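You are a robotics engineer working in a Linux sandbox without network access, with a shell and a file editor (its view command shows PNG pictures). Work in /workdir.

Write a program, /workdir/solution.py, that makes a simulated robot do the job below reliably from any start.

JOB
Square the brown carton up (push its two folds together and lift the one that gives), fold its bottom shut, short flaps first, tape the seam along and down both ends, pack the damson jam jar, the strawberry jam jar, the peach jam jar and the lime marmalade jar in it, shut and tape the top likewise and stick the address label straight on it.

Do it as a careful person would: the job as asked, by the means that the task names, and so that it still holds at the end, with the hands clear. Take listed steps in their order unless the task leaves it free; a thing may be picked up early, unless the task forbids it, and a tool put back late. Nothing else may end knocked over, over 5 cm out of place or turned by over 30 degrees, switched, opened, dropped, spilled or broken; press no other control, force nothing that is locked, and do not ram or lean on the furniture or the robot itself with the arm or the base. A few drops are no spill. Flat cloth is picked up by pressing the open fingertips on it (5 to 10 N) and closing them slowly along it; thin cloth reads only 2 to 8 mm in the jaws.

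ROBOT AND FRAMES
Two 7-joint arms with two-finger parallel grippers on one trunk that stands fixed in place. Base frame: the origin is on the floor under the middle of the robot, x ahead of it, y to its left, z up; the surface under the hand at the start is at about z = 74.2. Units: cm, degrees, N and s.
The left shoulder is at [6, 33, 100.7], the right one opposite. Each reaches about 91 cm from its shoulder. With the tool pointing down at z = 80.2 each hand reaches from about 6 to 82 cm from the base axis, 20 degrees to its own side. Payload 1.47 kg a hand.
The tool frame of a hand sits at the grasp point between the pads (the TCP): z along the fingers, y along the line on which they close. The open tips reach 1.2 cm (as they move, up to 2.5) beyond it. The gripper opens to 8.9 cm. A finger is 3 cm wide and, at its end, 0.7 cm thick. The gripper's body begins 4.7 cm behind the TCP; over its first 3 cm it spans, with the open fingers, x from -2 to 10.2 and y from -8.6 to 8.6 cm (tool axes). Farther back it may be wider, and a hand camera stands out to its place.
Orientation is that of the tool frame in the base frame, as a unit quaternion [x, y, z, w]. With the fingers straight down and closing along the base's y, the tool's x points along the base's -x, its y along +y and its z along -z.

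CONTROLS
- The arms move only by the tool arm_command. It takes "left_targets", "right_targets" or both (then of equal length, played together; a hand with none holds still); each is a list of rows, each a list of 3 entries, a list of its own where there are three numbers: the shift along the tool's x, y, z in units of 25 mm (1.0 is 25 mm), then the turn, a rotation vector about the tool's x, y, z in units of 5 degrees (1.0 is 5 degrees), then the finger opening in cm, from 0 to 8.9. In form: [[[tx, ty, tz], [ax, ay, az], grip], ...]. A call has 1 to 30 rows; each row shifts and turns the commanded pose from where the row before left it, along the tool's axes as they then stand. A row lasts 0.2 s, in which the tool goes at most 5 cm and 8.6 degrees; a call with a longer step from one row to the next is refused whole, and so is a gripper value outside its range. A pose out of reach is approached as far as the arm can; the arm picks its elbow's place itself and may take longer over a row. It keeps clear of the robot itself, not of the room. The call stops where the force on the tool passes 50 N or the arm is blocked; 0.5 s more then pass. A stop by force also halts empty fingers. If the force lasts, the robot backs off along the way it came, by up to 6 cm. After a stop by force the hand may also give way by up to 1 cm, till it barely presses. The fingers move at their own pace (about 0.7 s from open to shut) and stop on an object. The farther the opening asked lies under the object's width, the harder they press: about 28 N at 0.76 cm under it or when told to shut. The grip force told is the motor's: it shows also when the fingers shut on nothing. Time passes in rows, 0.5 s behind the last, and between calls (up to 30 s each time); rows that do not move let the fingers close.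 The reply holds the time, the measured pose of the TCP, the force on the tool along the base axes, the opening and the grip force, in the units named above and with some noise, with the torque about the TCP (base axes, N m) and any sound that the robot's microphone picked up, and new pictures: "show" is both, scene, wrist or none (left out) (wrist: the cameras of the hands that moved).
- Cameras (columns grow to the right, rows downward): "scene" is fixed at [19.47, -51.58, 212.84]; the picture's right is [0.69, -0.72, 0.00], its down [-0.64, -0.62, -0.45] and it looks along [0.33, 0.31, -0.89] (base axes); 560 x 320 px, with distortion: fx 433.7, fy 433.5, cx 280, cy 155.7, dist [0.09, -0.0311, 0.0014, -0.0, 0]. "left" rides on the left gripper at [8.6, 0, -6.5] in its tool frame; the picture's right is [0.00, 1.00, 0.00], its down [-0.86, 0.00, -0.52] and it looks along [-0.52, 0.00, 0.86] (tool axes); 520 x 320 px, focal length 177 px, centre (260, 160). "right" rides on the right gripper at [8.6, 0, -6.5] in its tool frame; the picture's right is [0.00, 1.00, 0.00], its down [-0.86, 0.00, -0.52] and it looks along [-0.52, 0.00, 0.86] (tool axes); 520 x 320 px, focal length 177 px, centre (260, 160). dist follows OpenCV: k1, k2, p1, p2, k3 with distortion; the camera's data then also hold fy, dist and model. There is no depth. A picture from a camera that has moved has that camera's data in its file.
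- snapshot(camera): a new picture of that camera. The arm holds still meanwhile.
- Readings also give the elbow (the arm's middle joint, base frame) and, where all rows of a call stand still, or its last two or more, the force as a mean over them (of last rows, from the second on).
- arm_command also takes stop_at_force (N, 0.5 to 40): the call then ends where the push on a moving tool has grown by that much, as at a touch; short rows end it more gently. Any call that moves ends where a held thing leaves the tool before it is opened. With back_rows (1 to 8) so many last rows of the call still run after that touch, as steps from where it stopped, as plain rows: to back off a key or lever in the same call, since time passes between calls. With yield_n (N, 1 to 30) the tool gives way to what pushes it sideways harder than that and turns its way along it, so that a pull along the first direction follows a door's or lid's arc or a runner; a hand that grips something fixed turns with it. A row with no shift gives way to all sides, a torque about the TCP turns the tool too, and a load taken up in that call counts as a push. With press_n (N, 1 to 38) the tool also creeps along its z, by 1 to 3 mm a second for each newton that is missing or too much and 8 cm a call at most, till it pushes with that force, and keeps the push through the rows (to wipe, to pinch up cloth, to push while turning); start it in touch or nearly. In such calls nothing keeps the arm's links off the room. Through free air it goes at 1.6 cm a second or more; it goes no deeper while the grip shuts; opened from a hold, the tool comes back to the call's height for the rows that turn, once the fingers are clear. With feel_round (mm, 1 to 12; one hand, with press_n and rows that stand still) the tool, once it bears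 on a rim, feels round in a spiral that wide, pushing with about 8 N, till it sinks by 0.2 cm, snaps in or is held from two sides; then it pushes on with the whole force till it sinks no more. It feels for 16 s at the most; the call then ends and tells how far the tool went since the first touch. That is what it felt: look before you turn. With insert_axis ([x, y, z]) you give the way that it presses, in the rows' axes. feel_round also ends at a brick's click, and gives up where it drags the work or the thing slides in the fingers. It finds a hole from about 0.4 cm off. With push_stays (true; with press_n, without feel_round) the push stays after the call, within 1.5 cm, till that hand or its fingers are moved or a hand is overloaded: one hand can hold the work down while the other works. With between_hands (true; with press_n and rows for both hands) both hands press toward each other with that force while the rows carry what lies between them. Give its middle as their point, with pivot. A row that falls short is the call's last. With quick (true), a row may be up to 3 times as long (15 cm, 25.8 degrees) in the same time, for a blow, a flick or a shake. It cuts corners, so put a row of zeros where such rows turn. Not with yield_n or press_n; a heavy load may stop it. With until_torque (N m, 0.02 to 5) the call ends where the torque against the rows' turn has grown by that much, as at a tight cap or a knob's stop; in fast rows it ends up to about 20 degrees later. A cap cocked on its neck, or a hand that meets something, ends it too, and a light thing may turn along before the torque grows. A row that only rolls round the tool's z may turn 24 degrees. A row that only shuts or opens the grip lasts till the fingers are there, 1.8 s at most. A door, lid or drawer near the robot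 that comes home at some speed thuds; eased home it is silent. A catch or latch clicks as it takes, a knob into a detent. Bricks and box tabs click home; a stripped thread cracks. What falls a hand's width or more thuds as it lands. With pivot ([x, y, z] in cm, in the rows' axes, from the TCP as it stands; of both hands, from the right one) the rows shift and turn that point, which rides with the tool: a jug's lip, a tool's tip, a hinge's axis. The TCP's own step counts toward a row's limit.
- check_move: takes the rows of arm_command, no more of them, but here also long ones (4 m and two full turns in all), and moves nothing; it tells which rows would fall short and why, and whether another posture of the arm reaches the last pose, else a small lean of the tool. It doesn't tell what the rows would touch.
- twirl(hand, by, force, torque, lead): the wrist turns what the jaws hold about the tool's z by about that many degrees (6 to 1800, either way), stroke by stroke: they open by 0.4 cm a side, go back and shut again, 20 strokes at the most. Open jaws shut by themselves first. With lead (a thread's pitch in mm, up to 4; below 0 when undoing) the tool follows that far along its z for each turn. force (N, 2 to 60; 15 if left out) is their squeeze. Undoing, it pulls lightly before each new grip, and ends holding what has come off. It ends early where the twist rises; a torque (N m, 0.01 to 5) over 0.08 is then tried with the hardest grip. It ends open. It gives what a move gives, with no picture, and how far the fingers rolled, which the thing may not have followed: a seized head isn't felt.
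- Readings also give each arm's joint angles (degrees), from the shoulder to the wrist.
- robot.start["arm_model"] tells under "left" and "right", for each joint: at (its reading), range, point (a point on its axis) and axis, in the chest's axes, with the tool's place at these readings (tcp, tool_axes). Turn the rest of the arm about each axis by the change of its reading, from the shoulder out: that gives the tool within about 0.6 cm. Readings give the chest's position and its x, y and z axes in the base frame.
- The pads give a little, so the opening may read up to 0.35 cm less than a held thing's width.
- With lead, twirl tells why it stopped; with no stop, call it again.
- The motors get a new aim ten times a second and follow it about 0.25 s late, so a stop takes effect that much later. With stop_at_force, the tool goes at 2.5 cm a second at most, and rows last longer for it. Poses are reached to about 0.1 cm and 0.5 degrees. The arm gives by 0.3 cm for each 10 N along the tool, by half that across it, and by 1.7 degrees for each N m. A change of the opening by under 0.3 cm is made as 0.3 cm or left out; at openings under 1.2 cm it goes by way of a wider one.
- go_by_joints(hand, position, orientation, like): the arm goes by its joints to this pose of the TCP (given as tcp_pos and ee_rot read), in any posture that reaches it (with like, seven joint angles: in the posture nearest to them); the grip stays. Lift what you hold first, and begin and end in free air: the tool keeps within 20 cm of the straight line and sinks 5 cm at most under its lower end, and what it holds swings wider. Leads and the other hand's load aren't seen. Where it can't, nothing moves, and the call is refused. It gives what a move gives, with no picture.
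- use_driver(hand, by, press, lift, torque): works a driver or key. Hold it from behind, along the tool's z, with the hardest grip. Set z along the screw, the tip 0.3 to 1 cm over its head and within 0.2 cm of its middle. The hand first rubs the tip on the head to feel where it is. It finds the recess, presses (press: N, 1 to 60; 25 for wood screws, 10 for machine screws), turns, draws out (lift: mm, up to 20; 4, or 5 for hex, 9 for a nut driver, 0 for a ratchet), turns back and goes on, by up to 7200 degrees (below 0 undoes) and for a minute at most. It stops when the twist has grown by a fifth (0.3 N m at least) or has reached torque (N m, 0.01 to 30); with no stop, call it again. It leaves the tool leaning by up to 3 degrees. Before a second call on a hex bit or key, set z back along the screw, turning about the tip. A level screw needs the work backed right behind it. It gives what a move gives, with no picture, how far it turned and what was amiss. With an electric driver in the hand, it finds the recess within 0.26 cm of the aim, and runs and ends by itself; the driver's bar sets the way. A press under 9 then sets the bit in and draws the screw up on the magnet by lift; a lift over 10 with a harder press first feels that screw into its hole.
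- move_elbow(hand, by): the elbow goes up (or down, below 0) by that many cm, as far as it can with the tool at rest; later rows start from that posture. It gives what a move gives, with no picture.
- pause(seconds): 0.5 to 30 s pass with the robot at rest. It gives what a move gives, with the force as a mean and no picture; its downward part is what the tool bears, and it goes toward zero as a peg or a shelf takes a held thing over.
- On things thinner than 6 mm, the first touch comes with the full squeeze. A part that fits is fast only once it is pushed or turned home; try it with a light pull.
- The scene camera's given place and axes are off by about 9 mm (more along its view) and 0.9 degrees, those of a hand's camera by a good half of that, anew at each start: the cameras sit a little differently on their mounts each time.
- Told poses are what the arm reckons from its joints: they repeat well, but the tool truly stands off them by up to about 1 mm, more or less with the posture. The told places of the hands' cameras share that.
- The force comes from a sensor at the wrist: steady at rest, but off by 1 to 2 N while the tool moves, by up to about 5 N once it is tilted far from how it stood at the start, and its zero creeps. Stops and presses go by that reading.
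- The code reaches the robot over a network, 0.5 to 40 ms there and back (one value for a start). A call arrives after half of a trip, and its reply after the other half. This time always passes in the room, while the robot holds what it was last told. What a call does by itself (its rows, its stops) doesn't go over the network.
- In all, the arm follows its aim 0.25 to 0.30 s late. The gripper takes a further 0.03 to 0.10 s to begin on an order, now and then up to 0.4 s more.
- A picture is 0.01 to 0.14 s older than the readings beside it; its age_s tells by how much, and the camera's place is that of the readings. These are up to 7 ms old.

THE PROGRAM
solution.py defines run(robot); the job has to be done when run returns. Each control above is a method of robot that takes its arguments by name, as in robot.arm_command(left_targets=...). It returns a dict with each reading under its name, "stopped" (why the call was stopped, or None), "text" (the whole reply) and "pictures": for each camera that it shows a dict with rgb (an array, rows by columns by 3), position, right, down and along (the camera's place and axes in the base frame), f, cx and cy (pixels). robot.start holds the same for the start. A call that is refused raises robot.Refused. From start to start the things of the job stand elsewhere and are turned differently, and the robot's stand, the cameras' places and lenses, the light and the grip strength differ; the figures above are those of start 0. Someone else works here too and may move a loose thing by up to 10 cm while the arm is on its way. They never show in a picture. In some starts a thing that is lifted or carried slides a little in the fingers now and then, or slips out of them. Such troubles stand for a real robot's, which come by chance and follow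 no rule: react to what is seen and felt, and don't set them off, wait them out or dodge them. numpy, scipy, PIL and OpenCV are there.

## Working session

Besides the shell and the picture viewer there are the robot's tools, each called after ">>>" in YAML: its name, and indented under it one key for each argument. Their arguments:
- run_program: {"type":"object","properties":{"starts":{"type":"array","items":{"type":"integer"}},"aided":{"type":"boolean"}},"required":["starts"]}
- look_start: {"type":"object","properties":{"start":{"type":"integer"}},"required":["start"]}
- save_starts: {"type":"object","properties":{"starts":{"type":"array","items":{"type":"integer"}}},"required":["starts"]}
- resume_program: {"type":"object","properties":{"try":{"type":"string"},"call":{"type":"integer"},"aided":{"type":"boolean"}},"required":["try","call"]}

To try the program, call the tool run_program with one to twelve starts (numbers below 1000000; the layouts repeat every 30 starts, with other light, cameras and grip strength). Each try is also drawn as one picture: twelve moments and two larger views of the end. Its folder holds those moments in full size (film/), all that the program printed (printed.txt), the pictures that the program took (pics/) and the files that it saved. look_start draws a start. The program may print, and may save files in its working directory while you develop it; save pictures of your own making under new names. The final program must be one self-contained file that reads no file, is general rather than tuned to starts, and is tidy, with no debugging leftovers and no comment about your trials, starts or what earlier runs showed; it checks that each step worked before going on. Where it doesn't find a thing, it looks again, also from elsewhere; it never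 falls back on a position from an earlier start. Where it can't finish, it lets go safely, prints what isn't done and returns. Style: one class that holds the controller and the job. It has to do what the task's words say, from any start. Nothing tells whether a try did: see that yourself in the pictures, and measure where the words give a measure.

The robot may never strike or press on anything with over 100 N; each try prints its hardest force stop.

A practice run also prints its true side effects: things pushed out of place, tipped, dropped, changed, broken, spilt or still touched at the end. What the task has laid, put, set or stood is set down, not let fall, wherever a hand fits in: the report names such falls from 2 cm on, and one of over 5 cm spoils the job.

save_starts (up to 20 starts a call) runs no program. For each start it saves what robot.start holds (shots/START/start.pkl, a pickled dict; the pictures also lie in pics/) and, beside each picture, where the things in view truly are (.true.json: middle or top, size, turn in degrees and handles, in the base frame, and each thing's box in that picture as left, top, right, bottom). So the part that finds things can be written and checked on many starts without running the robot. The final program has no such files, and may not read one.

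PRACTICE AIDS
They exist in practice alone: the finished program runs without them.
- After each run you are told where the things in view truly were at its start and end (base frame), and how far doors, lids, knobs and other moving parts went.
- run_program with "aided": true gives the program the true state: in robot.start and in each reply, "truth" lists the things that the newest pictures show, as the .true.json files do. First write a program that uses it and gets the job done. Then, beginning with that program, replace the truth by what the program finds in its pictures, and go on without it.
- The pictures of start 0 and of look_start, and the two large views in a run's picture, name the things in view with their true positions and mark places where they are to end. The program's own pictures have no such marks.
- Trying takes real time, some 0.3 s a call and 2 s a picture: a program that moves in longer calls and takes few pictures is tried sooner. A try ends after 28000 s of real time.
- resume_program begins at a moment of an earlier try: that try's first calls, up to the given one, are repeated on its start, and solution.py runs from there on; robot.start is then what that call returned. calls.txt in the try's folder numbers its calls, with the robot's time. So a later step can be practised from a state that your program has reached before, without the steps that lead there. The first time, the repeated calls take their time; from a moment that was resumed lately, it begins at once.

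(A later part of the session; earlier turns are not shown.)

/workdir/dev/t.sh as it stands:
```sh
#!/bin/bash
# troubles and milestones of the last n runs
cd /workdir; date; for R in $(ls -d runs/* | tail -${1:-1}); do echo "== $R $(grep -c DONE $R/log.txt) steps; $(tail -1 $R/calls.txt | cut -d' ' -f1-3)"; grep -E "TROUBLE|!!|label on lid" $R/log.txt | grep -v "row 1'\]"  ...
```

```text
truly, at the end (base frame, cm): brown carton middle [64.9, -15.4, 78.9], turned -43.0 degrees; address label middle [60.0, -21.0, 83.7], turned -132.0 degrees; brown carton back top flap middle [57.8, -23.6, 83.5], turned to 90.0 degrees (shut 90.0, open 0.0); brown carton back wall middle [55.4, -26.2, 78.9], turned to 91.6 degrees (shut 90.0, open 0.0); brown carton right top flap middle [64.9, -25.4, 83.1], turned to 89.7 degrees (shut 90.0, open 0.0); brown carton left top flap middle [55.3, -16.3, 83.1], turned to 89.7 degrees (shut 90.0, open 0.0); brown carton front top flap middle [62.5, -18.0, 83.5], turned to 90.0 degrees (shut 90.0, open 0.0); brown carton left wall middle [52.6, -13.9, 78.9], turned to 88.4 degrees (shut 90.0, open 0.0)
truly, parts that move: brown carton back bottom flap turns from 90 (shut) to 0 (open) degrees: 0 at the start, -0.1 to 90.3 on the way, 90 at the end; brown carton right bottom flap turns from 90 (shut) to 0 (open) degrees: -0 at the start, -0 to 109.8 on the way, 89.7 at the end; brown carton front bottom flap turns from 90 (shut) to 0 (open) degrees: 0 at the start, -0.6 to 90.3 on the way, 90 at the end; brown carton back wall turns from 90 (shut) to 0 (open) degrees: 178 at the start, 45 to 178 on the way, 91.6 at the end; brown carton left bottom flap turns from 90 (shut) to 0 (open) degrees: 0 at the start, 0 to 103 on the way, 89.7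 at the end; brown carton left wall turns from 90 (shut) to 0 (open) degrees: 2 at the start, 2 to 135 on the way, 88.4 at the end; brown carton back top flap turns from 90 (shut) to 0 (open) degrees: 0 at the start, -61.7 to 90.3 on the way, 90 at the end; brown carton front top flap turns from 90 (shut) to 0 (open) degrees: 0 at the start, -62.5 to 90.3 on the way, 90 at the end

start 158: the program ran to its end; ended at 1166 s after 612 calls; force stops 0; side effects: none; picture: runs/075_start158/film.png
truly, at the start (base frame, cm): brown carton middle [59.7, -20.6, 74.4], turned -71.0 degrees; damson jam jar middle [48.3, 15.8, 77.1], turned 20.0 degrees; brown carton inside top [55.9, -21.9, 81.5], turned -71.0 degrees; strawberry jam jar middle [52.7, 3.6, 77.1], turned 143.0 degrees; peach jam jar middle [73.2, 13.3, 77.1], turned -105.0 degrees; lime marmalade jar middle [58.5, 16.5, 77.1], turned 144.0 degrees; address label middle [69.2, 2.4, 81.5], turned -89.0 degrees; brown carton left bottom flap middle [51.4, -20.3, 75.0], turned to 0.0 degrees (shut 90.0, open 0.0); brown carton front bottom flap middle [52.0, -23.2, 74.4], turned to 0.0 degrees (shut 90.0, open 0.0); brown carton left wall middle [58.7, -17.7, 75.0], turned to 2.0 degrees (shut 90.0, open 0.0); brown carton back bottom flap middle [56.5, -36.5, 75.3], turned to 0.0 degrees (shut 90.0, open 0.0); label feeder middle [71.8, 2.5, 77.7], turned -89.0 degrees; brown carton back wall middle [64.2, -33.8, 75.3], turned to 178.0 degrees (shut 90.0, open 0.0); brown carton left top flap middle [66.0, -15.2, 75.0], turned to 0.0 degrees (shut 90.0, open 0.0); brown carton front top flap middle [67.4, -17.9, 74.4], turned to 0.0 degrees (shut 90.0, open 0.0); brown carton back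 top flap middle [71.9, -31.2, 75.3], turned to 0.0 degrees (shut 90.0, open 0.0)
truly, at the end (base frame, cm): brown carton middle [65.9, -15.7, 78.9], turned -42.0 degrees; address label middle [60.8, -20.8, 83.7], turned -132.0 degrees; brown carton back top flap middle [58.8, -23.7, 83.5], turned to 90.0 degrees (shut 90.0, open 0.0); brown carton back wall middle [56.4, -26.4, 78.9], turned to 90.2 degrees (shut 90.0, open 0.0); brown carton left top flap middle [56.2, -16.6, 83.1], turned to 89.7 degrees (shut 90.0, open 0.0); brown carton front top flap middle [63.6, -18.3, 83.5], turned to 90.0 degrees (shut 90.0, open 0.0); brown carton left wall middle [53.6, -14.2, 78.9], turned to 89.8 degrees (shut 90.0, open 0.0)
truly, parts that move: brown carton left bottom flap turns from 90 (shut) to 0 (open) degrees: 0 at the start, 0 to 99.7 on the way, 89.7 at the end; brown carton front bottom flap turns from 90 (shut) to 0 (open) degrees: 0 at the start, -0.3 to 90.3 on the way, 90 at the end; brown carton left wall turns from 90 (shut) to 0 (open) degrees: 2 at the start, 2 to 135 on the way, 89.8 at the end; brown carton back bottom flap turns from 90 (shut) to 0 (open) degrees: 0 at the start, -0.5 to 90.3 on the way, 90 at the end; brown carton back wall turns from 90 (shut) to 0 (open) degrees: 178 at the start, 45 to 178 on the way, 90.2 at the end; brown carton left top flap turns from 90 (shut) to 0 (open) degrees: 0 at the start, -2.2 to 90 on the way, 89.7 at the end; brown carton front top flap turns from 90 (shut) to 0 (open) degrees: 0 at the start, -62.9 to 90.3 on the way, 90 at the end; brown carton back top flap turns from 90 (shut) to 0 (open) degrees: 0 at the start, -59.8 to 90.3 on the way, 90 at the end

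start 160: the program ran to its end; ended at 1158 s after 609 calls; force stops 0; side effects: none; picture: runs/075_start160/film.png
truly, at the start (base frame, cm): damson jam jar middle [54.2, 20.0, 77.1], turned -176.0 degrees; brown carton inside top [62.5, -4.3, 81.5], turned -79.0 degrees; strawberry jam jar middle [63.7, 22.5, 77.1], turned 74.0 degrees; peach jam jar middle [63.7, 14.3, 77.1], turned -64.0 degrees; lime marmalade jar middle [71.6, 29.2, 77.1], turned -92.0 degrees; address label middle [74.9, 17.6, 81.5], turned -87.0 degrees; brown carton left bottom flap middle [58.3, -2.0, 75.0], turned to 0.0 degrees (shut 90.0, open 0.0); brown carton front bottom flap middle [58.4, -5.1, 74.4], turned to 0.0 degrees (shut 90.0, open 0.0); brown carton back bottom flap middle [61.0, -18.8, 75.3], turned to 0.0 degrees (shut 90.0, open 0.0); brown carton left wall middle [65.9, -0.6, 75.0], turned to 2.0 degrees (shut 90.0, open 0.0)
truly, at the end (base frame, cm): brown carton middle [64.9, -10.9, 78.9], turned -38.0 degrees; address label middle [60.4, -16.7, 83.7], turned -127.0 degrees; brown carton back top flap middle [58.5, -19.6, 83.5], turned to 90.0 degrees (shut 90.0, open 0.0); brown carton back wall middle [56.3, -22.4, 78.9], turned to 91.4 degrees (shut 90.0, open 0.0); brown carton right top flap middle [65.8, -20.8, 83.1], turned to 89.7 degrees (shut 90.0, open 0.0); brown carton left top flap middle [55.4, -12.5, 83.1], turned to 89.7 degrees (shut 90.0, open 0.0); brown carton front top flap middle [62.7, -13.7, 83.5], turned to 90.0 degrees (shut 90.0, open 0.0); brown carton left wall middle [52.5, -10.4, 78.9], turned to 88.6 degrees (shut 90.0, open 0.0)
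truly, parts that move: brown carton left bottom flap turns from 90 (shut) to 0 (open) degrees: 0 at the start, 0 to 100 on the way, 89.7 at the end; brown carton front bottom flap turns from 90 (shut) to 0 (open) degrees: 0 at the start, -0.6 to 90.3 on the way, 90 at the end; brown carton back bottom flap turns from 90 (shut) to 0 (open) degrees: 0 at the start, 0 to 90.3 on the way, 90 at the end; brown carton left wall turns from 90 (shut) to 0 (open) degrees: 2 at the start, 2 to 134.9 on the way, 88.6 at the end; brown carton back wall turns from 90 (shut) to 0 (open) degrees: 178 at the start, 45.1 to 178 on the way, 91.4 at the end; brown carton left top flap turns from 90 (shut) to 0 (open) degrees: 0 at the start, -4 to 90 on the way, 89.7 at the end; brown carton front top flap turns from 90 (shut) to 0 (open) degrees: 0 at the start, -62.3 to 90.3 on the way, 90 at the end; brown carton back top flap turns from 90 (shut) to 0 (open) degrees: 0 at the start, -61.9 to 90.3 on the way, 90 at the end

start 162: the program ran to its end; ended at 1317 s after 709 calls; force stops 0; side effects: none; picture: runs/075_start162/film.png
truly, at the start (base frame, cm): brown carton middle [60.9, -15.5, 74.4], turned -66.0 degrees; damson jam jar middle [54.4, 24.7, 77.1], turned -80.0 degrees; brown carton inside top [57.3, -17.1, 81.5], turned -66.0 degrees; strawberry jam jar middle [55.7, 6.3, 77.1], turned 39.0 degrees; peach jam jar middle [66.1, 25.8, 77.1], turned 80.0 degrees; lime marmalade jar middle [58.2, 15.3, 77.1], turned -108.0 degrees; address label middle [74.0, 12.6, 81.5], turned -83.0 degrees; brown carton left bottom flap middle [52.6, -15.9, 75.0], turned to 0.0 degrees (shut 90.0, open 0.0); brown carton front bottom flap middle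 [53.5, -18.8, 74.4], turned to 0.0 degrees (shut 90.0, open 0.0); brown carton left wall middle [59.7, -12.7, 75.0], turned to 2.0 degrees (shut 90.0, open 0.0); brown carton back bottom flap middle [59.2, -31.5, 75.3], turned to 0.0 degrees (shut 90.0, open 0.0); brown carton left top flap middle [66.7, -9.5, 75.0], turned to 0.0 degrees (shut 90.0, open 0.0); brown carton back wall middle [66.6, -28.2, 75.3], turned to 178.0 degrees (shut 90.0, open 0.0); brown carton front top flap middle [68.3, -12.1, 74.4], turned to 0.0 degrees (shut 90.0, open 0.0); brown carton back top flap middle [74.0, -24.9, 75.3], turned to 0.0 degrees (shut 90.0, open 0.0)
truly, at the end (base frame, cm): brown carton middle [64.9, -12.7, 78.9], turned -38.0 degrees; address label middle [60.4, -18.2, 83.7], turned -128.0 degrees; brown carton back top flap middle [58.5, -21.4, 83.5], turned to 90.0 degrees (shut 90.0, open 0.0); brown carton back wall middle [56.4, -24.3, 78.9], turned to 91.6 degrees (shut 90.0, open 0.0); brown carton left top flap middle [55.4, -14.3, 83.1], turned to 89.7 degrees (shut 90.0, open 0.0); brown carton front top flap middle [62.7, -15.5, 83.5], turned to 90.1 degrees (shut 90.0, open 0.0); brown carton left wall middle [52.5, -12.2, 78.9], turned to 88.4 degrees (shut 90.0, open 0.0)
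truly, parts that move: brown carton left bottom flap turns from 90 (shut) to 0 (open) degrees: 0 at the start, 0 to 103.8 on the way, 89.7 at the end; brown carton front bottom flap turns from 90 (shut) to 0 (open) degrees: 0 at the start, -0.4 to 90.3 on the way, 90 at the end; brown carton left wall turns from 90 (shut) to 0 (open) degrees: 2 at the start, 2 to 135 on the way, 88.4 at the end; brown carton back bottom flap turns from 90 (shut) to 0 (open) degrees: 0 at the start, 0 to 90.3 on the way, 90 at the end; brown carton left top flap turns from 90 (shut) to 0 (open) degrees: 0 at the start, -4.2 to 90 on the way, 89.7 at the end; brown carton back wall turns from 90 (shut) to 0 (open) degrees: 178 at the start, 45 to 178 on the way, 91.6 at the end; brown carton front top flap turns from 90 (shut) to 0 (open) degrees: 0 at the start, -63.1 to 90.3 on the way, 90.1 at the end; brown carton back top flap turns from 90 (shut) to 0 (open) degrees: 0 at the start, -61.4 to 90.3 on the way, 90 at the end

start 164: the program ran to its end; ended at 1130 s after 613 calls; force stops 0; side effects: none; picture: runs/075_start164/film.png
truly, at the start (base frame, cm): brown carton middle [50.9, -15.9, 74.4], turned -62.0 degrees; damson jam jar middle [49.4, 19.8, 77.1], turned 87.0 degrees; brown carton inside top [47.4, -17.7, 81.5], turned -62.0 degrees; strawberry jam jar middle [58.0, 26.3, 77.1], turned 88.0 degrees; peach jam jar middle [46.0, 11.2, 77.1], turned -12.0 degrees; lime marmalade jar middle [54.8, 11.4, 77.1], turned -114.0 degrees; address label middle [66.0, 13.0, 81.5], turned -90.0 degrees; brown carton left bottom flap middle [42.6, -16.9, 75.0], turned to 0.0 degrees (shut 90.0, open 0.0); brown carton left wall middle [49.5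, -13.2, 75.0], turned to 2.0 degrees (shut 90.0, open 0.0); brown carton front bottom flap middle [43.7, -19.7, 74.4], turned to 0.0 degrees (shut 90.0, open 0.0); brown carton left top flap middle [56.3, -9.6, 75.0], turned to 0.0 degrees (shut 90.0, open 0.0); brown carton front top flap middle [58.1, -12.1, 74.4], turned to 0.0 degrees (shut 90.0, open 0.0); brown carton back bottom flap middle [50.3, -32.1, 75.3], turned to 0.0 degrees (shut 90.0, open 0.0); brown carton back wall middle [57.5, -28.2, 75.3], turned to 178.0 degrees (shut 90.0, open 0.0); brown carton right bottom flap middle [52.1, -34.5, 74.6], turned to -0.0 degrees (shut 90.0, open 0.0); brown carton back top flap middle [64.7, -24.4, 75.3], turned to 0.0 degrees (shut 90.0, open 0.0)
truly, at the end (base frame, cm): brown carton middle [64.2, -9.8, 78.9], turned -36.0 degrees; address label middle [59.7, -15.4, 83.7], turned -126.0 degrees; brown carton back top flap middle [58.1, -18.7, 83.5], turned to 90.0 degrees (shut 90.0, open 0.0); brown carton back wall middle [56.0, -21.6, 78.9], turned to 91.3 degrees (shut 90.0, open 0.0); brown carton right top flap middle [65.4, -19.6, 83.1], turned to 89.7 degrees (shut 90.0, open 0.0); brown carton left top flap middle [54.7, -11.7, 83.1], turned to 89.7 degrees (shut 90.0, open 0.0); brown carton front top flap middle [62.1, -12.7, 83.5], turned to 90.0 degrees (shut 90.0, open 0.0); red tape gun middle [57.8, -50.5, 76.9], turned -1.0 degrees; brown carton right wall middle [68.3, -21.6, 78.9], turned to 88.7 degrees (shut 90.0, open 0.0); brown carton left wall middle [51.8, -9.7, 78.9], turned to 88.7 degrees (shut 90.0, open 0.0)
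truly, parts that move: brown carton left bottom flap turns from 90 (shut) to 0 (open) degrees: 0 at the start, 0 to 103.4 on the way, 89.7 at the end; brown carton left wall turns from 90 (shut) to 0 (open) degrees: 2 at the start, 2 to 134.7 on the way, 88.7 at the end; brown carton front bottom flap turns from 90 (shut) to 0 (open) degrees: 0 at the start, 0 to 90.3 on the way, 90 at the end; brown carton left top flap turns from 90 (shut) to 0 (open) degrees: 0 at the start, -2.8 to 90.3 on the way, 89.7 at the end; brown carton front top flap turns from 90 (shut) to 0 (open) degrees: 0 at the start, -62.7 to 90.3 on the way, 90 at the end; brown carton back bottom flap turns from 90 (shut) to 0 (open) degrees: 0 at the start, 0 to 90.3 on the way, 90 at the end; brown carton back wall turns from 90 (shut) to 0 (open) degrees: 178 at the start, 45.3 to 178 on the way, 91.3 at the end; brown carton right bottom flap turns from 90 (shut) to 0 (open) degrees: -0 at the start, -0 to 105.1 on the way, 89.7 at the end

start 167: the program ran to its end; ended at 1122 s after 585 calls; force stops 0; side effects: none; picture: runs/075_start167/film.png
truly, at the start (base frame, cm): damson jam jar middle [58.0, 3.3, 77.1], turned 87.0 degrees; brown carton inside top [56.9, -20.8, 81.5], turned -108.0 degrees; strawberry jam jar middle [48.9, 4.5, 77.1], turned 135.0 degrees; peach jam jar middle [53.7, 14.0, 77.1], turned 19.0 degrees; lime marmalade jar middle [68.8, 16.2, 77.1], turned 177.0 degrees; address label middle [71.0, 3.0, 81.5], turned -90.0 degrees; brown carton left bottom flap middle [54.2, -16.8, 75.0], turned to 0.0 degrees (shut 90.0, open 0.0); brown carton front bottom flap middle [52.9, -19.5, 74.4], turned to 0.0 degrees (shut 90.0, open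 0.0); brown carton back bottom flap middle [48.6, -32.8, 75.3], turned to 0.0 degrees (shut 90.0, open 0.0); brown carton left wall middle [61.6, -19.2, 75.0], turned to 2.0 degrees (shut 90.0, open 0.0); brown carton back wall middle [56.3, -35.3, 75.3], turned to 178.0 degrees (shut 90.0, open 0.0); brown carton left top flap middle [68.9, -21.6, 75.0], turned to 0.0 degrees (shut 90.0, open 0.0); brown carton front top flap middle [68.4, -24.5, 74.4], turned to 0.0 degrees (shut 90.0, open 0.0); brown carton back top flap middle [64.0, -37.8, 75.3], turned to 0.0 degrees (shut 90.0, open 0.0)
truly, at the end (base frame, cm): brown carton middle [66.5, -16.2, 78.9], turned -42.0 degrees; address label middle [61.3, -21.4, 83.7], turned -132.0 degrees; brown carton back top flap middle [59.3, -24.2, 83.5], turned to 90.0 degrees (shut 90.0, open 0.0); brown carton left top flap middle [56.8, -17.0, 83.1], turned to 89.7 degrees (shut 90.0, open 0.0); brown carton back wall middle [56.9, -26.9, 78.9], turned to 90.6 degrees (shut 90.0, open 0.0); brown carton right top flap middle [66.6, -26.0, 83.1], turned to 89.7 degrees (shut 90.0, open 0.0); brown carton front top flap middle [64.1, -18.8, 83.5], turned to 90.0 degrees (shut 90.0, open 0.0); brown carton left wall middle [54.2, -14.7, 78.9], turned to 89.4 degrees (shut 90.0, open 0.0)
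truly, parts that move: brown carton left bottom flap turns from 90 (shut) to 0 (open) degrees: 0 at the start, 0 to 102.1 on the way, 89.7 at the end; brown carton front bottom flap turns from 90 (shut) to 0 (open) degrees: 0 at the start, -0.2 to 90.3 on the way, 90 at the end; brown carton back bottom flap turns from 90 (shut) to 0 (open) degrees: 0 at the start, -1.1 to 90.3 on the way, 90 at the end; brown carton left wall turns from 90 (shut) to 0 (open) degrees: 2 at the start, 2 to 135 on the way, 89.4 at the end; brown carton back wall turns from 90 (shut) to 0 (open) degrees: 178 at the start, 45 to 178 on the way, 90.6 at the end; brown carton left top flap turns from 90 (shut) to 0 (open) degrees: 0 at the start, -2.8 to 90 on the way, 89.7 at the end; brown carton front top flap turns from 90 (shut) to 0 (open) degrees: 0 at the start, -62.6 to 90.3 on the way, 90 at the end; brown carton back top flap turns from 90 (shut) to 0 (open) degrees: 0 at the start, -61.2 to 90.3 on the way, 90 at the end

start 168: the program ran to its end; ended at 1111 s after 578 calls; force stops 0; side effects: none; picture: runs/075_start168/film.png
truly, at the start (base frame, cm): brown carton middle [66.7, -25.8, 74.4], turned -105.0 degrees; damson jam jar middle [52.7, 1.9, 77.1], turned -3.0 degrees; brown carton inside top [62.9, -24.8, 81.5], turned -105.0 degrees; strawberry jam jar middle [60.8, -6.2, 77.1], turned 46.0 degrees; peach jam jar middle [53.0, -6.3, 77.1], turned 178.0 degrees; lime marmalade jar middle [59.8, 11.0, 77.1], turned 147.0 degrees; address label middle [71.2, 3.8, 81.5], turned -86.0 degrees; brown carton back bottom flap middle [55.1, -37.2, 75.3], turned to 0.0 degrees (shut 90.0, open 0.0); brown carton right bottom flap middle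 [54.7, -40.2, 74.6], turned to -0.0 degrees (shut 90.0, open 0.0); brown carton front bottom flap middle [58.9, -23.7, 74.4], turned to 0.0 degrees (shut 90.0, open 0.0); brown carton left bottom flap middle [60.0, -20.9, 75.0], turned to 0.0 degrees (shut 90.0, open 0.0); brown carton back wall middle [63.0, -39.3, 75.3], turned to 178.0 degrees (shut 90.0, open 0.0); brown carton left wall middle [67.5, -22.9, 75.0], turned to 2.0 degrees (shut 90.0, open 0.0); label feeder middle [73.8, 4.0, 77.7], turned -86.0 degrees; brown carton back top flap middle [70.8, -41.5, 75.3], turned to 0.0 degrees (shut 90.0, open 0.0); brown carton front top flap middle [74.5, -28.0, 74.4], turned to 0.0 degrees (shut 90.0, open 0.0)
truly, at the end (base frame, cm): brown carton middle [65.4, -20.5, 78.9], turned -47.0 degrees; address label middle [60.1, -25.4, 83.7], turned -137.0 degrees; brown carton back top flap middle [57.8, -28.1, 83.5], turned to 90.0 degrees (shut 90.0, open 0.0); brown carton left top flap middle [55.8, -20.6, 83.1], turned to 89.7 degrees (shut 90.0, open 0.0); brown carton right top flap middle [64.8, -30.4, 83.1], turned to 89.7 degrees (shut 90.0, open 0.0); brown carton back wall middle [55.2, -30.5, 78.9], turned to 91.4 degrees (shut 90.0, open 0.0); brown carton front top flap middle [62.9, -22.9, 83.5], turned to 90.0 degrees (shut 90.0, open 0.0); brown carton left wall middle [53.3, -18.1, 78.9], turned to 88.6 degrees (shut 90.0, open 0.0)
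truly, parts that move: brown carton back bottom flap turns from 90 (shut) to 0 (open) degrees: 0 at the start, 0 to 90.3 on the way, 90 at the end; brown carton right bottom flap turns from 90 (shut) to 0 (open) degrees: -0 at the start, -0 to 106.6 on the way, 89.7 at the end; brown carton front bottom flap turns from 90 (shut) to 0 (open) degrees: 0 at the start, -0.1 to 90.3 on the way, 90 at the end; brown carton left bottom flap turns from 90 (shut) to 0 (open) degrees: 0 at the start, 0 to 99 on the way, 89.7 at the end; brown carton back wall turns from 90 (shut) to 0 (open) degrees: 178 at the start, 45 to 178 on the way, 91.4 at the end; brown carton left wall turns from 90 (shut) to 0 (open) degrees: 2 at the start, 2 to 135 on the way, 88.6 at the end; brown carton back top flap turns from 90 (shut) to 0 (open) degrees: 0 at the start, -61.6 to 90.3 on the way, 90 at the end; brown carton front top flap turns from 90 (shut) to 0 (open) degrees: 0 at the start, -63 to 90.3 on the way, 90 at the end

start 169: the program ran to its end; ended at 1188 s after 640 calls; force stops 0; side effects: none; picture: runs/075_start169/film.png
truly, at the start (base frame, cm): damson jam jar middle [65.0, 21.2, 77.1], turned 55.0 degrees; brown carton inside top [62.8, -12.0, 81.5], turned -89.0 degrees; strawberry jam jar middle [65.4, 10.8, 77.1], turned 173.0 degrees; peach jam jar middle [74.9, 24.1, 77.1], turned 25.0 degrees; lime marmalade jar middle [74.5, 10.0, 77.1], turned 81.0 degrees; address label middle [86.0, 13.0, 81.5], turned -90.0 degrees; brown carton front bottom flap middle [58.6, -12.0, 74.4], turned to 0.0 degrees (shut 90.0, open 0.0); brown carton left bottom flap middle [58.9, -9.0, 75.0], turned to 0.0 degrees (shut 90.0, open 0.0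); brown carton back bottom flap middle [58.8, -26.0, 75.3], turned to 0.0 degrees (shut 90.0, open 0.0); brown carton left wall middle [66.7, -8.9, 75.0], turned to 2.0 degrees (shut 90.0, open 0.0); brown carton back wall middle [66.9, -25.9, 75.3], turned to 178.0 degrees (shut 90.0, open 0.0); brown carton left top flap middle [74.4, -8.8, 75.0], turned to 0.0 degrees (shut 90.0, open 0.0); brown carton front top flap middle [74.9, -11.8, 74.4], turned to 0.0 degrees (shut 90.0, open 0.0); brown carton back top flap middle [75.0, -25.8, 75.3], turned to 0.0 degrees (shut 90.0, open 0.0)
truly, at the end (base frame, cm): brown carton middle [72.1, -13.3, 78.9], turned -41.0 degrees; address label middle [67.1, -18.7, 83.7], turned -131.0 degrees; brown carton back top flap middle [65.0, -21.5, 83.5], turned to 90.0 degrees (shut 90.0, open 0.0); brown carton back wall middle [62.7, -24.1, 78.9], turned to 90.0 degrees (shut 90.0, open 0.0); brown carton left top flap middle [62.4, -14.4, 83.1], turned to 89.7 degrees (shut 90.0, open 0.0); brown carton front top flap middle [69.7, -16.0, 83.5], turned to 90.0 degrees (shut 90.0, open 0.0); brown carton left wall middle [59.7, -12.1, 78.9], turned to 90.0 degrees (shut 90.0, open 0.0)
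truly, parts that move: brown carton front bottom flap turns from 90 (shut) to 0 (open) degrees: 0 at the start, -1.1 to 90.3 on the way, 90 at the end; brown carton left bottom flap turns from 90 (shut) to 0 (open) degrees: 0 at the start, 0 to 101.5 on the way, 89.7 at the end; brown carton back bottom flap turns from 90 (shut) to 0 (open) degrees: 0 at the start, -1.4 to 90.3 on the way, 90 at the end; brown carton left wall turns from 90 (shut) to 0 (open) degrees: 2 at the start, 2 to 134.8 on the way, 90 at the end; brown carton back wall turns from 90 (shut) to 0 (open) degrees: 178 at the start, 45.2 to 178 on the way, 90 at the end; brown carton left top flap turns from 90 (shut) to 0 (open) degrees: 0 at the start, -2.3 to 90 on the way, 89.7 at the end; brown carton front top flap turns from 90 (shut) to 0 (open) degrees: 0 at the start, -62.8 to 90.3 on the way, 90 at the end; brown carton back top flap turns from 90 (shut) to 0 (open) degrees: 0 at the start, -59.6 to 90.3 on the way, 90 at the end

start 178: the program ran to its end; ended at 633 s after 367 calls; force stops 0; side effects: none; picture: runs/075_start178/film.png
truly, at the start (base frame, cm): damson jam jar middle [59.6, -5.8, 77.1], turned 28.0 degrees; brown carton inside top [62.8, -30.6, 81.5], turned -98.0 degrees; strawberry jam jar middle [58.4, 11.2, 77.1], turned -7.0 degrees; peach jam jar middle [68.8, 10.1, 77.1], turned -137.0 degrees; lime marmalade jar middle [67.8, -8.7, 77.1], turned -176.0 degrees; address label middle [79.4, -0.8, 81.5], turned -87.0 degrees; brown carton left bottom flap middle [59.5, -27.1, 75.0], turned to 0.0 degrees (shut 90.0, open 0.0); brown carton front bottom flap middle [58.7, -30.0, 74.4], turned to 0.0 degrees (shut 90.0, open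 0.0); brown carton left wall middle [67.2, -28.1, 75.0], turned to 2.0 degrees (shut 90.0, open 0.0); brown carton back bottom flap middle [56.8, -43.9, 75.3], turned to 0.0 degrees (shut 90.0, open 0.0); brown carton back wall middle [64.8, -45.0, 75.3], turned to 178.0 degrees (shut 90.0, open 0.0); brown carton left top flap middle [74.9, -29.2, 75.0], turned to 0.0 degrees (shut 90.0, open 0.0); brown carton front top flap middle [74.8, -32.3, 74.4], turned to 0.0 degrees (shut 90.0, open 0.0); brown carton back top flap middle [72.9, -46.1, 75.3], turned to 0.0 degrees (shut 90.0, open 0.0)
truly, at the end (base frame, cm): brown carton middle [67.0, -28.4, 78.9], turned -55.0 degrees; damson jam jar middle [59.6, -5.8, 77.1], turned 28.0 degrees; brown carton inside top [61.1, -32.5, 75.0], turned -55.0 degrees; strawberry jam jar middle [58.4, 11.2, 77.1], turned -7.0 degrees; peach jam jar middle [68.8, 10.1, 77.1], turned -137.0 degrees; lime marmalade jar middle [67.8, -8.7, 77.1], turned -176.0 degrees; address label middle [79.4, -0.8, 81.5], turned -87.0 degrees; brown carton back top flap middle [54.1, -37.4, 86.8], turned to -23.1 degrees (shut 90.0, open 0.0); brown carton left top flap middle [55.3, -24.1, 86.7], turned to 0.0 degrees (shut 90.0, open 0.0); brown carton right top flap middle [66.9, -40.9, 86.7], turned to -0.0 degrees (shut 90.0, open 0.0); brown carton front top flap middle [68.1, -27.6, 86.8], turned to -22.4 degrees (shut 90.0, open 0.0); brown carton back wall middle [55.3, -36.6, 79.0], turned to 90.4 degrees (shut 90.0, open 0.0); brown carton left wall middle [55.3, -24.1, 78.9], turned to 89.6 degrees (shut 90.0, open 0.0); brown carton right wall middle [66.9, -40.9, 78.9], turned to 89.6 degrees (shut 90.0, open 0.0); brown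 carton back bottom flap middle [58.2, -34.6, 74.4], turned to 89.9 degrees (shut 90.0, open 0.0); brown carton left bottom flap middle [57.4, -27.0, 74.8], turned to 89.7 degrees (shut 90.0, open 0.0)
truly, parts that move: brown carton left bottom flap turns from 90 (shut) to 0 (open) degrees: 0 at the start, 0 to 102 on the way, 89.7 at the end; brown carton front bottom flap turns from 90 (shut) to 0 (open) degrees: 0 at the start, -0.2 to 90.3 on the way, 90.1 at the end; brown carton left wall turns from 90 (shut) to 0 (open) degrees: 2 at the start, 2 to 135 on the way, 89.6 at the end; brown carton back bottom flap turns from 90 (shut) to 0 (open) degrees: 0 at the start, -1.1 to 90.3 on the way, 89.9 at the end; brown carton back wall turns from 90 (shut) to 0 (open) degrees: 178 at the start, 45 to 178 on the way, 90.4 at the end; brown carton left top flap turns from 90 (shut) to 0 (open) degrees: 0 at the start, 0 to 0 on the way, 0 at the end; brown carton front top flap turns from 90 (shut) to 0 (open) degrees: 0 at the start, -49.1 to 1.8 on the way, -22.4 at the end; brown carton back top flap turns from 90 (shut) to 0 (open) degrees: 0 at the start, -47.5 to 1.1 on the way, -23.1 at the end
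Stopped because the carton is not to be seen as it should stand. Not done: opening it wide, packing the damson jam jar, packing the strawberry jam jar, packing the peach jam jar, packing the lime marmalade jar, shutting and taping its top, sticking the label on.
```

```bash
cd /workdir; dev/t.sh 12 170 8
```

```text
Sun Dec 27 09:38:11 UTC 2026
== runs/075_start152 13 steps; 593 1132.8 s
333 TROUBLE the fingers missed the peach jam jar
588 label on lid [-0.14 -0.31] 0.09
== runs/075_start154 13 steps; 568 1083.7 s
563 label on lid [-0.24  0.2 ] 0.27
== runs/075_start156 2 steps; 86 120.2 s
33 TROUBLE the carton is not to be seen as it should stand
  (+4 alike)
Stopped because the carton is not to be seen as it should stand. Not done: squaring the carton up, s
== runs/075_start157 13 steps; 575 1090.4 s
570 label on lid [ 0.14 -0.15] -0.42
== runs/075_start158 13 steps; 611 1166.4 s
  !! 158  ['left hand : row 14 (row 14: the arm is stretched; short by 1.7 cm and 0.0 degrees)'] [[14, 78, 83, 25, 139, -49, -149], [-14, -11, 21, 122, 40, 31, 104]]
  !! 430 go_by_joints the robot refused a move (it found no way there; nothing moved)
607 label on lid [-0.35 -0.09] -0.74
== runs/075_start160 13 steps; 609 1158.0 s
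  !! 102  ['left hand : row 8 (row 8: joint 1 at its end (1 is at the shoulder); short by 0.4 cm and 3.0 degrees)'] [[175, -69, -93, 111, 44, -75, -111], [-5, 18, 23, 103
102 TROUBLE a hand could not reach its place
604 label on lid [-0.03 -0.12] -0.62
== runs/075_start162 13 steps; 708 1316.9 s
512 TROUBLE the tape does not lie along the seam and down both ends
  !! 623 go_by_joints the robot refused a move (it found no way there; nothing moved)
704 label on lid [-0.29  0.11] -0.85
== runs/075_start164 13 steps; 612 1130.0 s
  !! 253 go_by_joints the robot refused a move (it found no way there; nothing moved)
  !! 260  ['right hand : row 15 (row 15: the arm is stretched; short by 0.5 cm and 4.0 degrees)'] [[1, 13, 74, 122, 76, -70, -41], [-24, 54, 15, 23, 50, 102, -87]]
260 TROUBLE a hand could not reach its place
608 label on lid [-0.38  0.12] -0.93
== runs/075_start167 13 steps; 585 1122.4 s
  !! 157  ['left hand : row 14 (row 14: the arm is stretched; short by 2.2 cm and 0.0 degrees)'] [[14, 77, 76, 24, 149, -48, -153], [-8, -10, 16, 121, 38, 30, 104]]
  !! 491 stopped in row 28 (right hand): the held thing left the tool [] [[-8, -29, 1, 119, 1, 90, -6], [-30, 9, -1, 102, 6, 59, -34]]
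491 TROUBLE the tape gun slipped out of the fingers
580 label on lid [-0.35 -0.1 ] -0.07
== runs/075_start168 13 steps; 577 1110.9 s
  !! 498 go_by_joints the robot refused a move (it found no way there; nothing moved)
573 label on lid [-0.19 -0.1 ] -0.57
== runs/075_start169 13 steps; 640 1187.8 s
348 TROUBLE the fingers missed the peach jam jar
472 TROUBLE the tape gun hangs askew in the fingers
635 label on lid [-0.17 -0.15] 0.1
== runs/075_start178 6 steps; 367 633.4 s
  !! 309  ['left hand : row 17 (row 17: the arm is stretched; short by 0.5 cm and 4.0 degrees)'] [[18, 82, 45, 26, 14, 56, -22], [-11, 4, 4, 124, 7, 45, 130]]
309 TROUBLE a hand could not reach its place
326 TROUBLE the carton is not to be seen as it should stand
  (+3 alike)
Stopped because the carton is not to be seen as it should stand. Not done: opening it wide, packing 
```

```bash
cd /workdir; cat dev/kv.py; grep -E "calibrated|mat |carton fit" runs/075_start156/log.txt | head -12 | cut -c1-150; ls runs/075_start156/k*.pkl | head -20 | tr '\n' ' '
```

```text
# offline helpers for saved views
import glob,pickle,sys
exec(''.join(open(f).read() for f in sorted(glob.glob('/workdir/dev/p[0-9]_*.py'))))
from PIL import Image
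np.set_printoptions(precision=2,suppress=True,linewidth=200)
def kload(f):
    d=pickle.load(open(f,'rb')); v=d['view']; v['rgb']=v['rgb'].astype(np.float32)/255; v['hsv']=cv2.cvtColor(v['rgb']*d['white'],cv2.COLOR_RGB2HSV); return v,d
def overlay(v,shapes=(),mask=None):
    im=(v['rgb']*255).astype(np.uint8).copy()
    if mask is not None: im[mask]=(0.5*im[mask]+np.array([127,0,127])).astype(np.uint8)
    for sh in shapes:
        m=(drawn(v,sh)>0.5).astype(np.uint8); cs,_=cv2.findContours(m,cv2.RETR_LIST,cv2.CHAIN_APPROX_NONE); cv2.drawContours(im,cs,-1,(0,0,255),1)
    return im
def sheet(ims,cols,out='/workdir/v/a.png',scale=1):
    h=max(i.shape[0] for i in ims); w=max(i.shape[1] for i in ims); rows=-(-len(ims)//cols); S=np.zeros((rows*h,cols*w,3),np.uint8)
    for k,i in enumerate(ims): S[k//cols*h:k//cols*h+i.shape[0],k%cols*w:k%cols*w+i.shape[1]]=i
    if scale!=1: S=cv2.resize(S,None,fx=scale,fy=scale,interpolation=cv2.INTER_AREA if scale<1 else cv2.INTER_LINEAR)
    Image.fromarray(S).save(out)
class Off(CartonPacker):
    def __init__(s,d=None):
        if d: s.mat=d['mat']; s.middle,s.u,s.stance,s.leans=d['box']; s.v=np.cross(Z,s.u); s.jars={}; s.packed=[]; s.gun=d.get('gun')
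    def mark(s,tag,*v): print('  ',tag,*[np.round(x,2) if x is not None and not isinstance(x,str) else x for x in v])
21 calibrated [ 0.98  0.23 -0.09  0.21 -0.17  0.36] [0.05 0.5  0.05 0.01 0.18 0.39]
21 mat [60.25 -9.39 74.2 ]
27 carton fit flat [ 59.42 -11.63 -93.97   0.     0.     0.     0.  ] 0.78
27 carton fit flat [ 59.31 -11.86 -94.95   0.     0.     0.     0.  ] 0.78
27 carton fit flat [ 59.39 -11.73 -94.15   0.     0.     0.     0.  ] 0.78
29 carton fit flat [ 59.35 -11.89 -94.82   0.     0.     0.     0.  ] 0.78
29 carton fit flat [ 59.29 -12.   -95.21   0.     0.     0.     0.  ] 0.79
29 carton fit flat [ 59.32 -12.   -94.8    0.     0.     0.     0.  ] 0.78
31 carton fit flat [ 59.76 -10.76 -91.93   0.     0.     0.     0.  ] 0.79
31 carton fit flat [ 59.75 -10.88 -91.77   0.     0.     0.     0.  ] 0.79
31 carton fit flat [ 59.72 -10.86 -92.16   0.     0.     0.     0.  ] 0.79
33 carton fit flat [ 59.66  -7.69 -89.67   0.     0.     0.     0.  ] 0.77
runs/075_start156/k000_left.pkl runs/075_start156/k000_right.pkl runs/075_start156/k005_right.pkl runs/075_start156/k008_left.pkl runs/075_start156/k009_right.pkl runs/075_start156/k014_left.pkl runs/075_start156/k015_right.pkl runs/075_start156/k020_left.pkl runs/075_start156/k021_right.pkl runs/075_start156/k027_right.pkl runs/075_start156/k029_right.pkl runs/075_start156/k031_right.pkl runs/075_start156/k033_right.pkl runs/075_start156/k039_right.pkl runs/075_start156/k041_right.pkl runs/075_start156/k043_right.pkl runs/075_start156/k045_right.pkl runs/075_start156/k051_right.pkl runs/075_start156/k053_right.pkl runs/075_start156/k055_right.pkl 
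```

```bash
cd /workdir; cat dev/p0_shapes.py
```

```text
# A solid is a set of points that stands for its convex hull, and a shape is a list of solids.

def block(middle, half, axes=np.eye(3)):
    return middle + (np.array(list(itertools.product((-1, 1), repeat=3))) * half) @ axes.T


def drum(middle, radius, half_height):
    return np.array([middle + radius * heading(a) + z * Z for a in range(0, 360, 10) for z in (-half_height, half_height)])


def placed(shape, place, axes):
    return [place + solid @ axes.T for solid in shape]


def carton_shape(stance, skew, leans):
    """The carton about its middle, with its end walls `skew` out of square.

    `leans` tells, for its bottom and its top, how far the short flaps, the near and the far long flap lean in.
    """
    if stance == 'flat':
        return [block(-0.1 * Z, [FLAT_HALF_LENGTH, LONG_HINGE + FLAP, 0.45])]
    shape = []
    for out, apart, half, hinge, which in ((X, HALF_LENGTH, HALF_WIDTH, SHORT_HINGE, 0), (-X, HALF_LENGTH, HALF_WIDTH, SHORT_HINGE, 0),
                                           (-Y, HALF_WIDTH, HALF_LENGTH, LONG_HINGE, 1), (Y, HALF_WIDTH, HALF_LENGTH, LONG_HINGE, 2)):
        along = np.cross(Z, out)
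        shape.append(block((apart + CARD / 2) * out, [half + CARD, CARD / 2, LONG_HINGE], np.column_stack([along, out, Z])))
        for end, lean in zip((-Z, Z), leans[:, which]):
            flap, face = cos(lean) * end - sin(lean) * out, sin(lean) * end + cos(lean) * out
            shape.append(block(apart * out + hinge * end + FLAP / 2 * flap + CARD / 2 * face, [half, CARD / 2, FLAP / 2],
                               np.column_stack([along, face, flap])))
    turn = turned(X, {'upright': 0, 'lying': 90, 'on flaps': 180}[stance])
    return placed(shape, np.zeros(3), turn @ np.column_stack([X, sin(skew) * X + cos(skew) * Y, Z]))


def gun_shape():
    """The red parts of the tape gun: the core of its roll and its handle."""
    return [drum(GUN_ROLL + 2.6 * Z, 3.7, 0.05), block([-9.2, GUN_GRIP[1], GUN_GRIP[2]], [6.1, 1.05, 1.4])]


def hand_shape(opening):
    """The two fingers, their links, and then the rest of the hand."""
    return ([block([0, side * (opening / 2 + 0.8), finger_reach(opening) - 3], [1.9, 1.3, 3.5]) for side in (-1, 1)]
            + [block([0, side * (opening / 4 + 4), -4.5], [2.2, 2.6, 2.2]) for side in (-1, 1)]
            + [block([0, 0, -16], [5, 6, 11.5]), block([8, 0, -7.5], [3, 5, 2.5])])


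def hand_outline(opening):
    """Points on the outside of a hand and its wrist."""
    tip, links = finger_reach(opening), 5 + 3.6 * opening / 8.9
    parts = [((-1.5, 1.5), (opening / 2 + 0.7,), (tip,)), ((-1.5, 1.5), (opening / 2 + 1.2,), tip - np.arange(1.5, 6, 1.5)),
             ((-1.8, 1.8), (links,), (-4.3, -6)), ((-2.3, 2.3), (0, 2.6, 5.2), (-4.7,)), ((-6,), (2,), (-9, -12)),
             ((-3.8, 0, 3.8), (0, 4), (-9, -12, -15)), ((7, 10.2), (0, 2.3, 4.5), (-5.5, -9)),
             ((-4.8, 0, 4.8), (0, 4.5), (-18, -21, -24, -27))]
    return np.array([(x, side * y, z) for part in parts for x, y, z in itertools.product(*part) for side in (-1, 1)])


def project(view, points):
    local = (points - view['place']) @ view['axes']
    return view['centre'] + view['f'] * local[..., :2] / np.maximum(local[..., 2:], 0.5)


def rays(view, pixels):
    return np.insert((pixels - view['centre']) / view['f'], 2, 1, axis=-1) @ view['axes'].T


def on_level(view, pixels, height):
    """Where the rays through some pixels meet a level plane."""
    along = rays(view, pixels)
    return view['place'] + along * (height - view['place'][2]) / np.minimum(along[..., 2:], -1e-3)


def drawn(view, shape):
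    """How much of each pixel a shape covers."""
    rows, columns = view['hsv'].shape[:2]
    canvas = np.zeros((2 * rows, 2 * columns), np.uint8)
    for solid in shape:
        if ((solid - view['place']) @ view['axes'][:, 2]).max() > 1:
            cv2.fillConvexPoly(canvas, cv2.convexHull(np.int32(32 * project(view, solid) - 8)), 255, shift=4)
    return cv2.resize(canvas, (columns, rows), interpolation=cv2.INTER_AREA).astype(np.float32) / 255


def coloured(view, colour):
    hue, saturation, value = cv2.split(view['hsv'])
    return np.any([((hue - first) % 360 < last - first) & (saturation >= palest) & (saturation * value >= chroma) & (value > least)
                   for first, last, palest, chroma, least in COLOURS[colour]], axis=0)


def colourless(view):
    return (view['hsv'][..., 1] < 0.24) & (view['hsv'][..., 2] > 0.12)


def grown(mask, pixels):
    return cv2.dilate(mask.astype(np.uint8), np.ones((2 * pixels + 1,) * 2, np.uint8)) > 0


def patches(mask, least):
    """The pixels of each connected patch of a mask, the largest first."""
    _, labels, stats, _ = cv2.connectedComponentsWithStats(grown(~grown(~mask, 1), 1).astype(np.uint8))
    order = [index for index in 1 + np.argsort(-stats[1:, 4]) if stats[index, 4] >= least]
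    return [np.argwhere(labels == index)[:, ::-1] + 0.5 for index in order]


def corrected(view, error):
    """A view with its camera shifted along, and turned about, its own axes."""
    return {**view, 'place': view['place'] + view['axes'] @ error[:3],
            'axes': view['axes'] @ cv2.Rodrigues(np.radians(error[3:]))[0]}


def mount_errors(views):
    """How the hands' cameras must sit on their mounts for the rays to the same spots in different views to meet."""
    def gaps(one, other, pixels, other_pixels):
        base = unit(other['place'] - one['place'])
        a, b = (along / np.linalg.norm(along, axis=1, keepdims=True) for along in (rays(one, pixels), rays(other, other_pixels)))
        across_a, across_b = np.cross(base, a), np.cross(base, b)
        return one['f'] * (across_a * b).sum(1) / np.sqrt((across_a ** 2 + across_b ** 2).sum(1))

    def misfit(errors):
        true = [corrected(view, errors[:6] if view['hand'] == 'left' else errors[6:]) for view in views]
        return np.concatenate([gaps(true[i], true[j], a, b) for i, j, a, b in pairs] + [0.5 * errors])

    finder, pairs = cv2.SIFT_create(contrastThreshold=0.01, enable_precise_upscale=True), []
    spots = [finder.detectAndCompute(np.uint8(255 * view['rgb'].mean(2)), np.uint8(view['clear'])) for view in views]
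    for i, j in itertools.combinations(range(len(views)), 2):
        alike = [spots[i][0][best.queryIdx].pt + spots[j][0][best.trainIdx].pt
                 for best, second in cv2.BFMatcher().knnMatch(spots[i][1], spots[j][1], k=2)
                 if best.distance < 0.75 * second.distance]
        if len(alike) >= 8 and np.linalg.norm(views[i]['place'] - views[j]['place']) > 5:
            a, b = np.hsplit(np.array(alike) + 0.5, 2)
            near = abs(gaps(views[i], views[j], a, b)) < 8
            pairs.append((i, j, a[near], b[near]))
    errors = np.zeros(12)
    for scale in (2, 0.3):
        errors = least_squares(misfit, errors, loss='cauchy', f_scale=scale).x
    return {'left': errors[:6], 'right': errors[6:]}


def fit(targets, model, guess, spread, blurs=(12, 5, 2)):
    """The values with which a model's outlines lie best on what pictures show, and how well they agree (0 to 1).

    A target is (pixels that show the thing, pixels that count); the model gives a drawing for each target.
    `spread` says how far the values may be from the guess, in cm or degrees.
    """
    def misfit(values, blur):
        parts = [cv2.resize((drawing - seen) * counts, None, fx=1.5 / blur, fy=1.5 / blur, interpolation=cv2.INTER_AREA)
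                 for drawing, (seen, counts) in zip(model(values), targets)]
        parts = [cv2.GaussianBlur(part, (0, 0), 1.5).ravel() for part in parts]
        return np.r_[np.concatenate(parts) * np.sqrt(blur), (values - guess) / spread]

    best = np.array(guess, float)
    for blur in blurs:
        steps = np.eye(len(best)) * 0.2 * np.sqrt(blur)
        for _ in range(6):
            slopes = np.column_stack([(misfit(best + step, blur) - misfit(best - step, blur)) / (2 * step.max())
                                      for step in steps])
            change = np.linalg.lstsq(slopes, -misfit(best, blur), rcond=None)[0]
            best += change
            if np.abs(change).max() < 0.02 * blur:
                break
    both = either = 0
    for drawing, (seen, counts) in zip(model(best), targets):
        inside = drawing > 0.5
        near = grown(inside, 1 + int(0.1 * np.sqrt(inside.sum()))) & counts
        both += (inside & seen & counts).sum()
        either += max(((inside | seen) & near).sum(), 0.4 * inside.sum(), 30)
    return best, both / either
```

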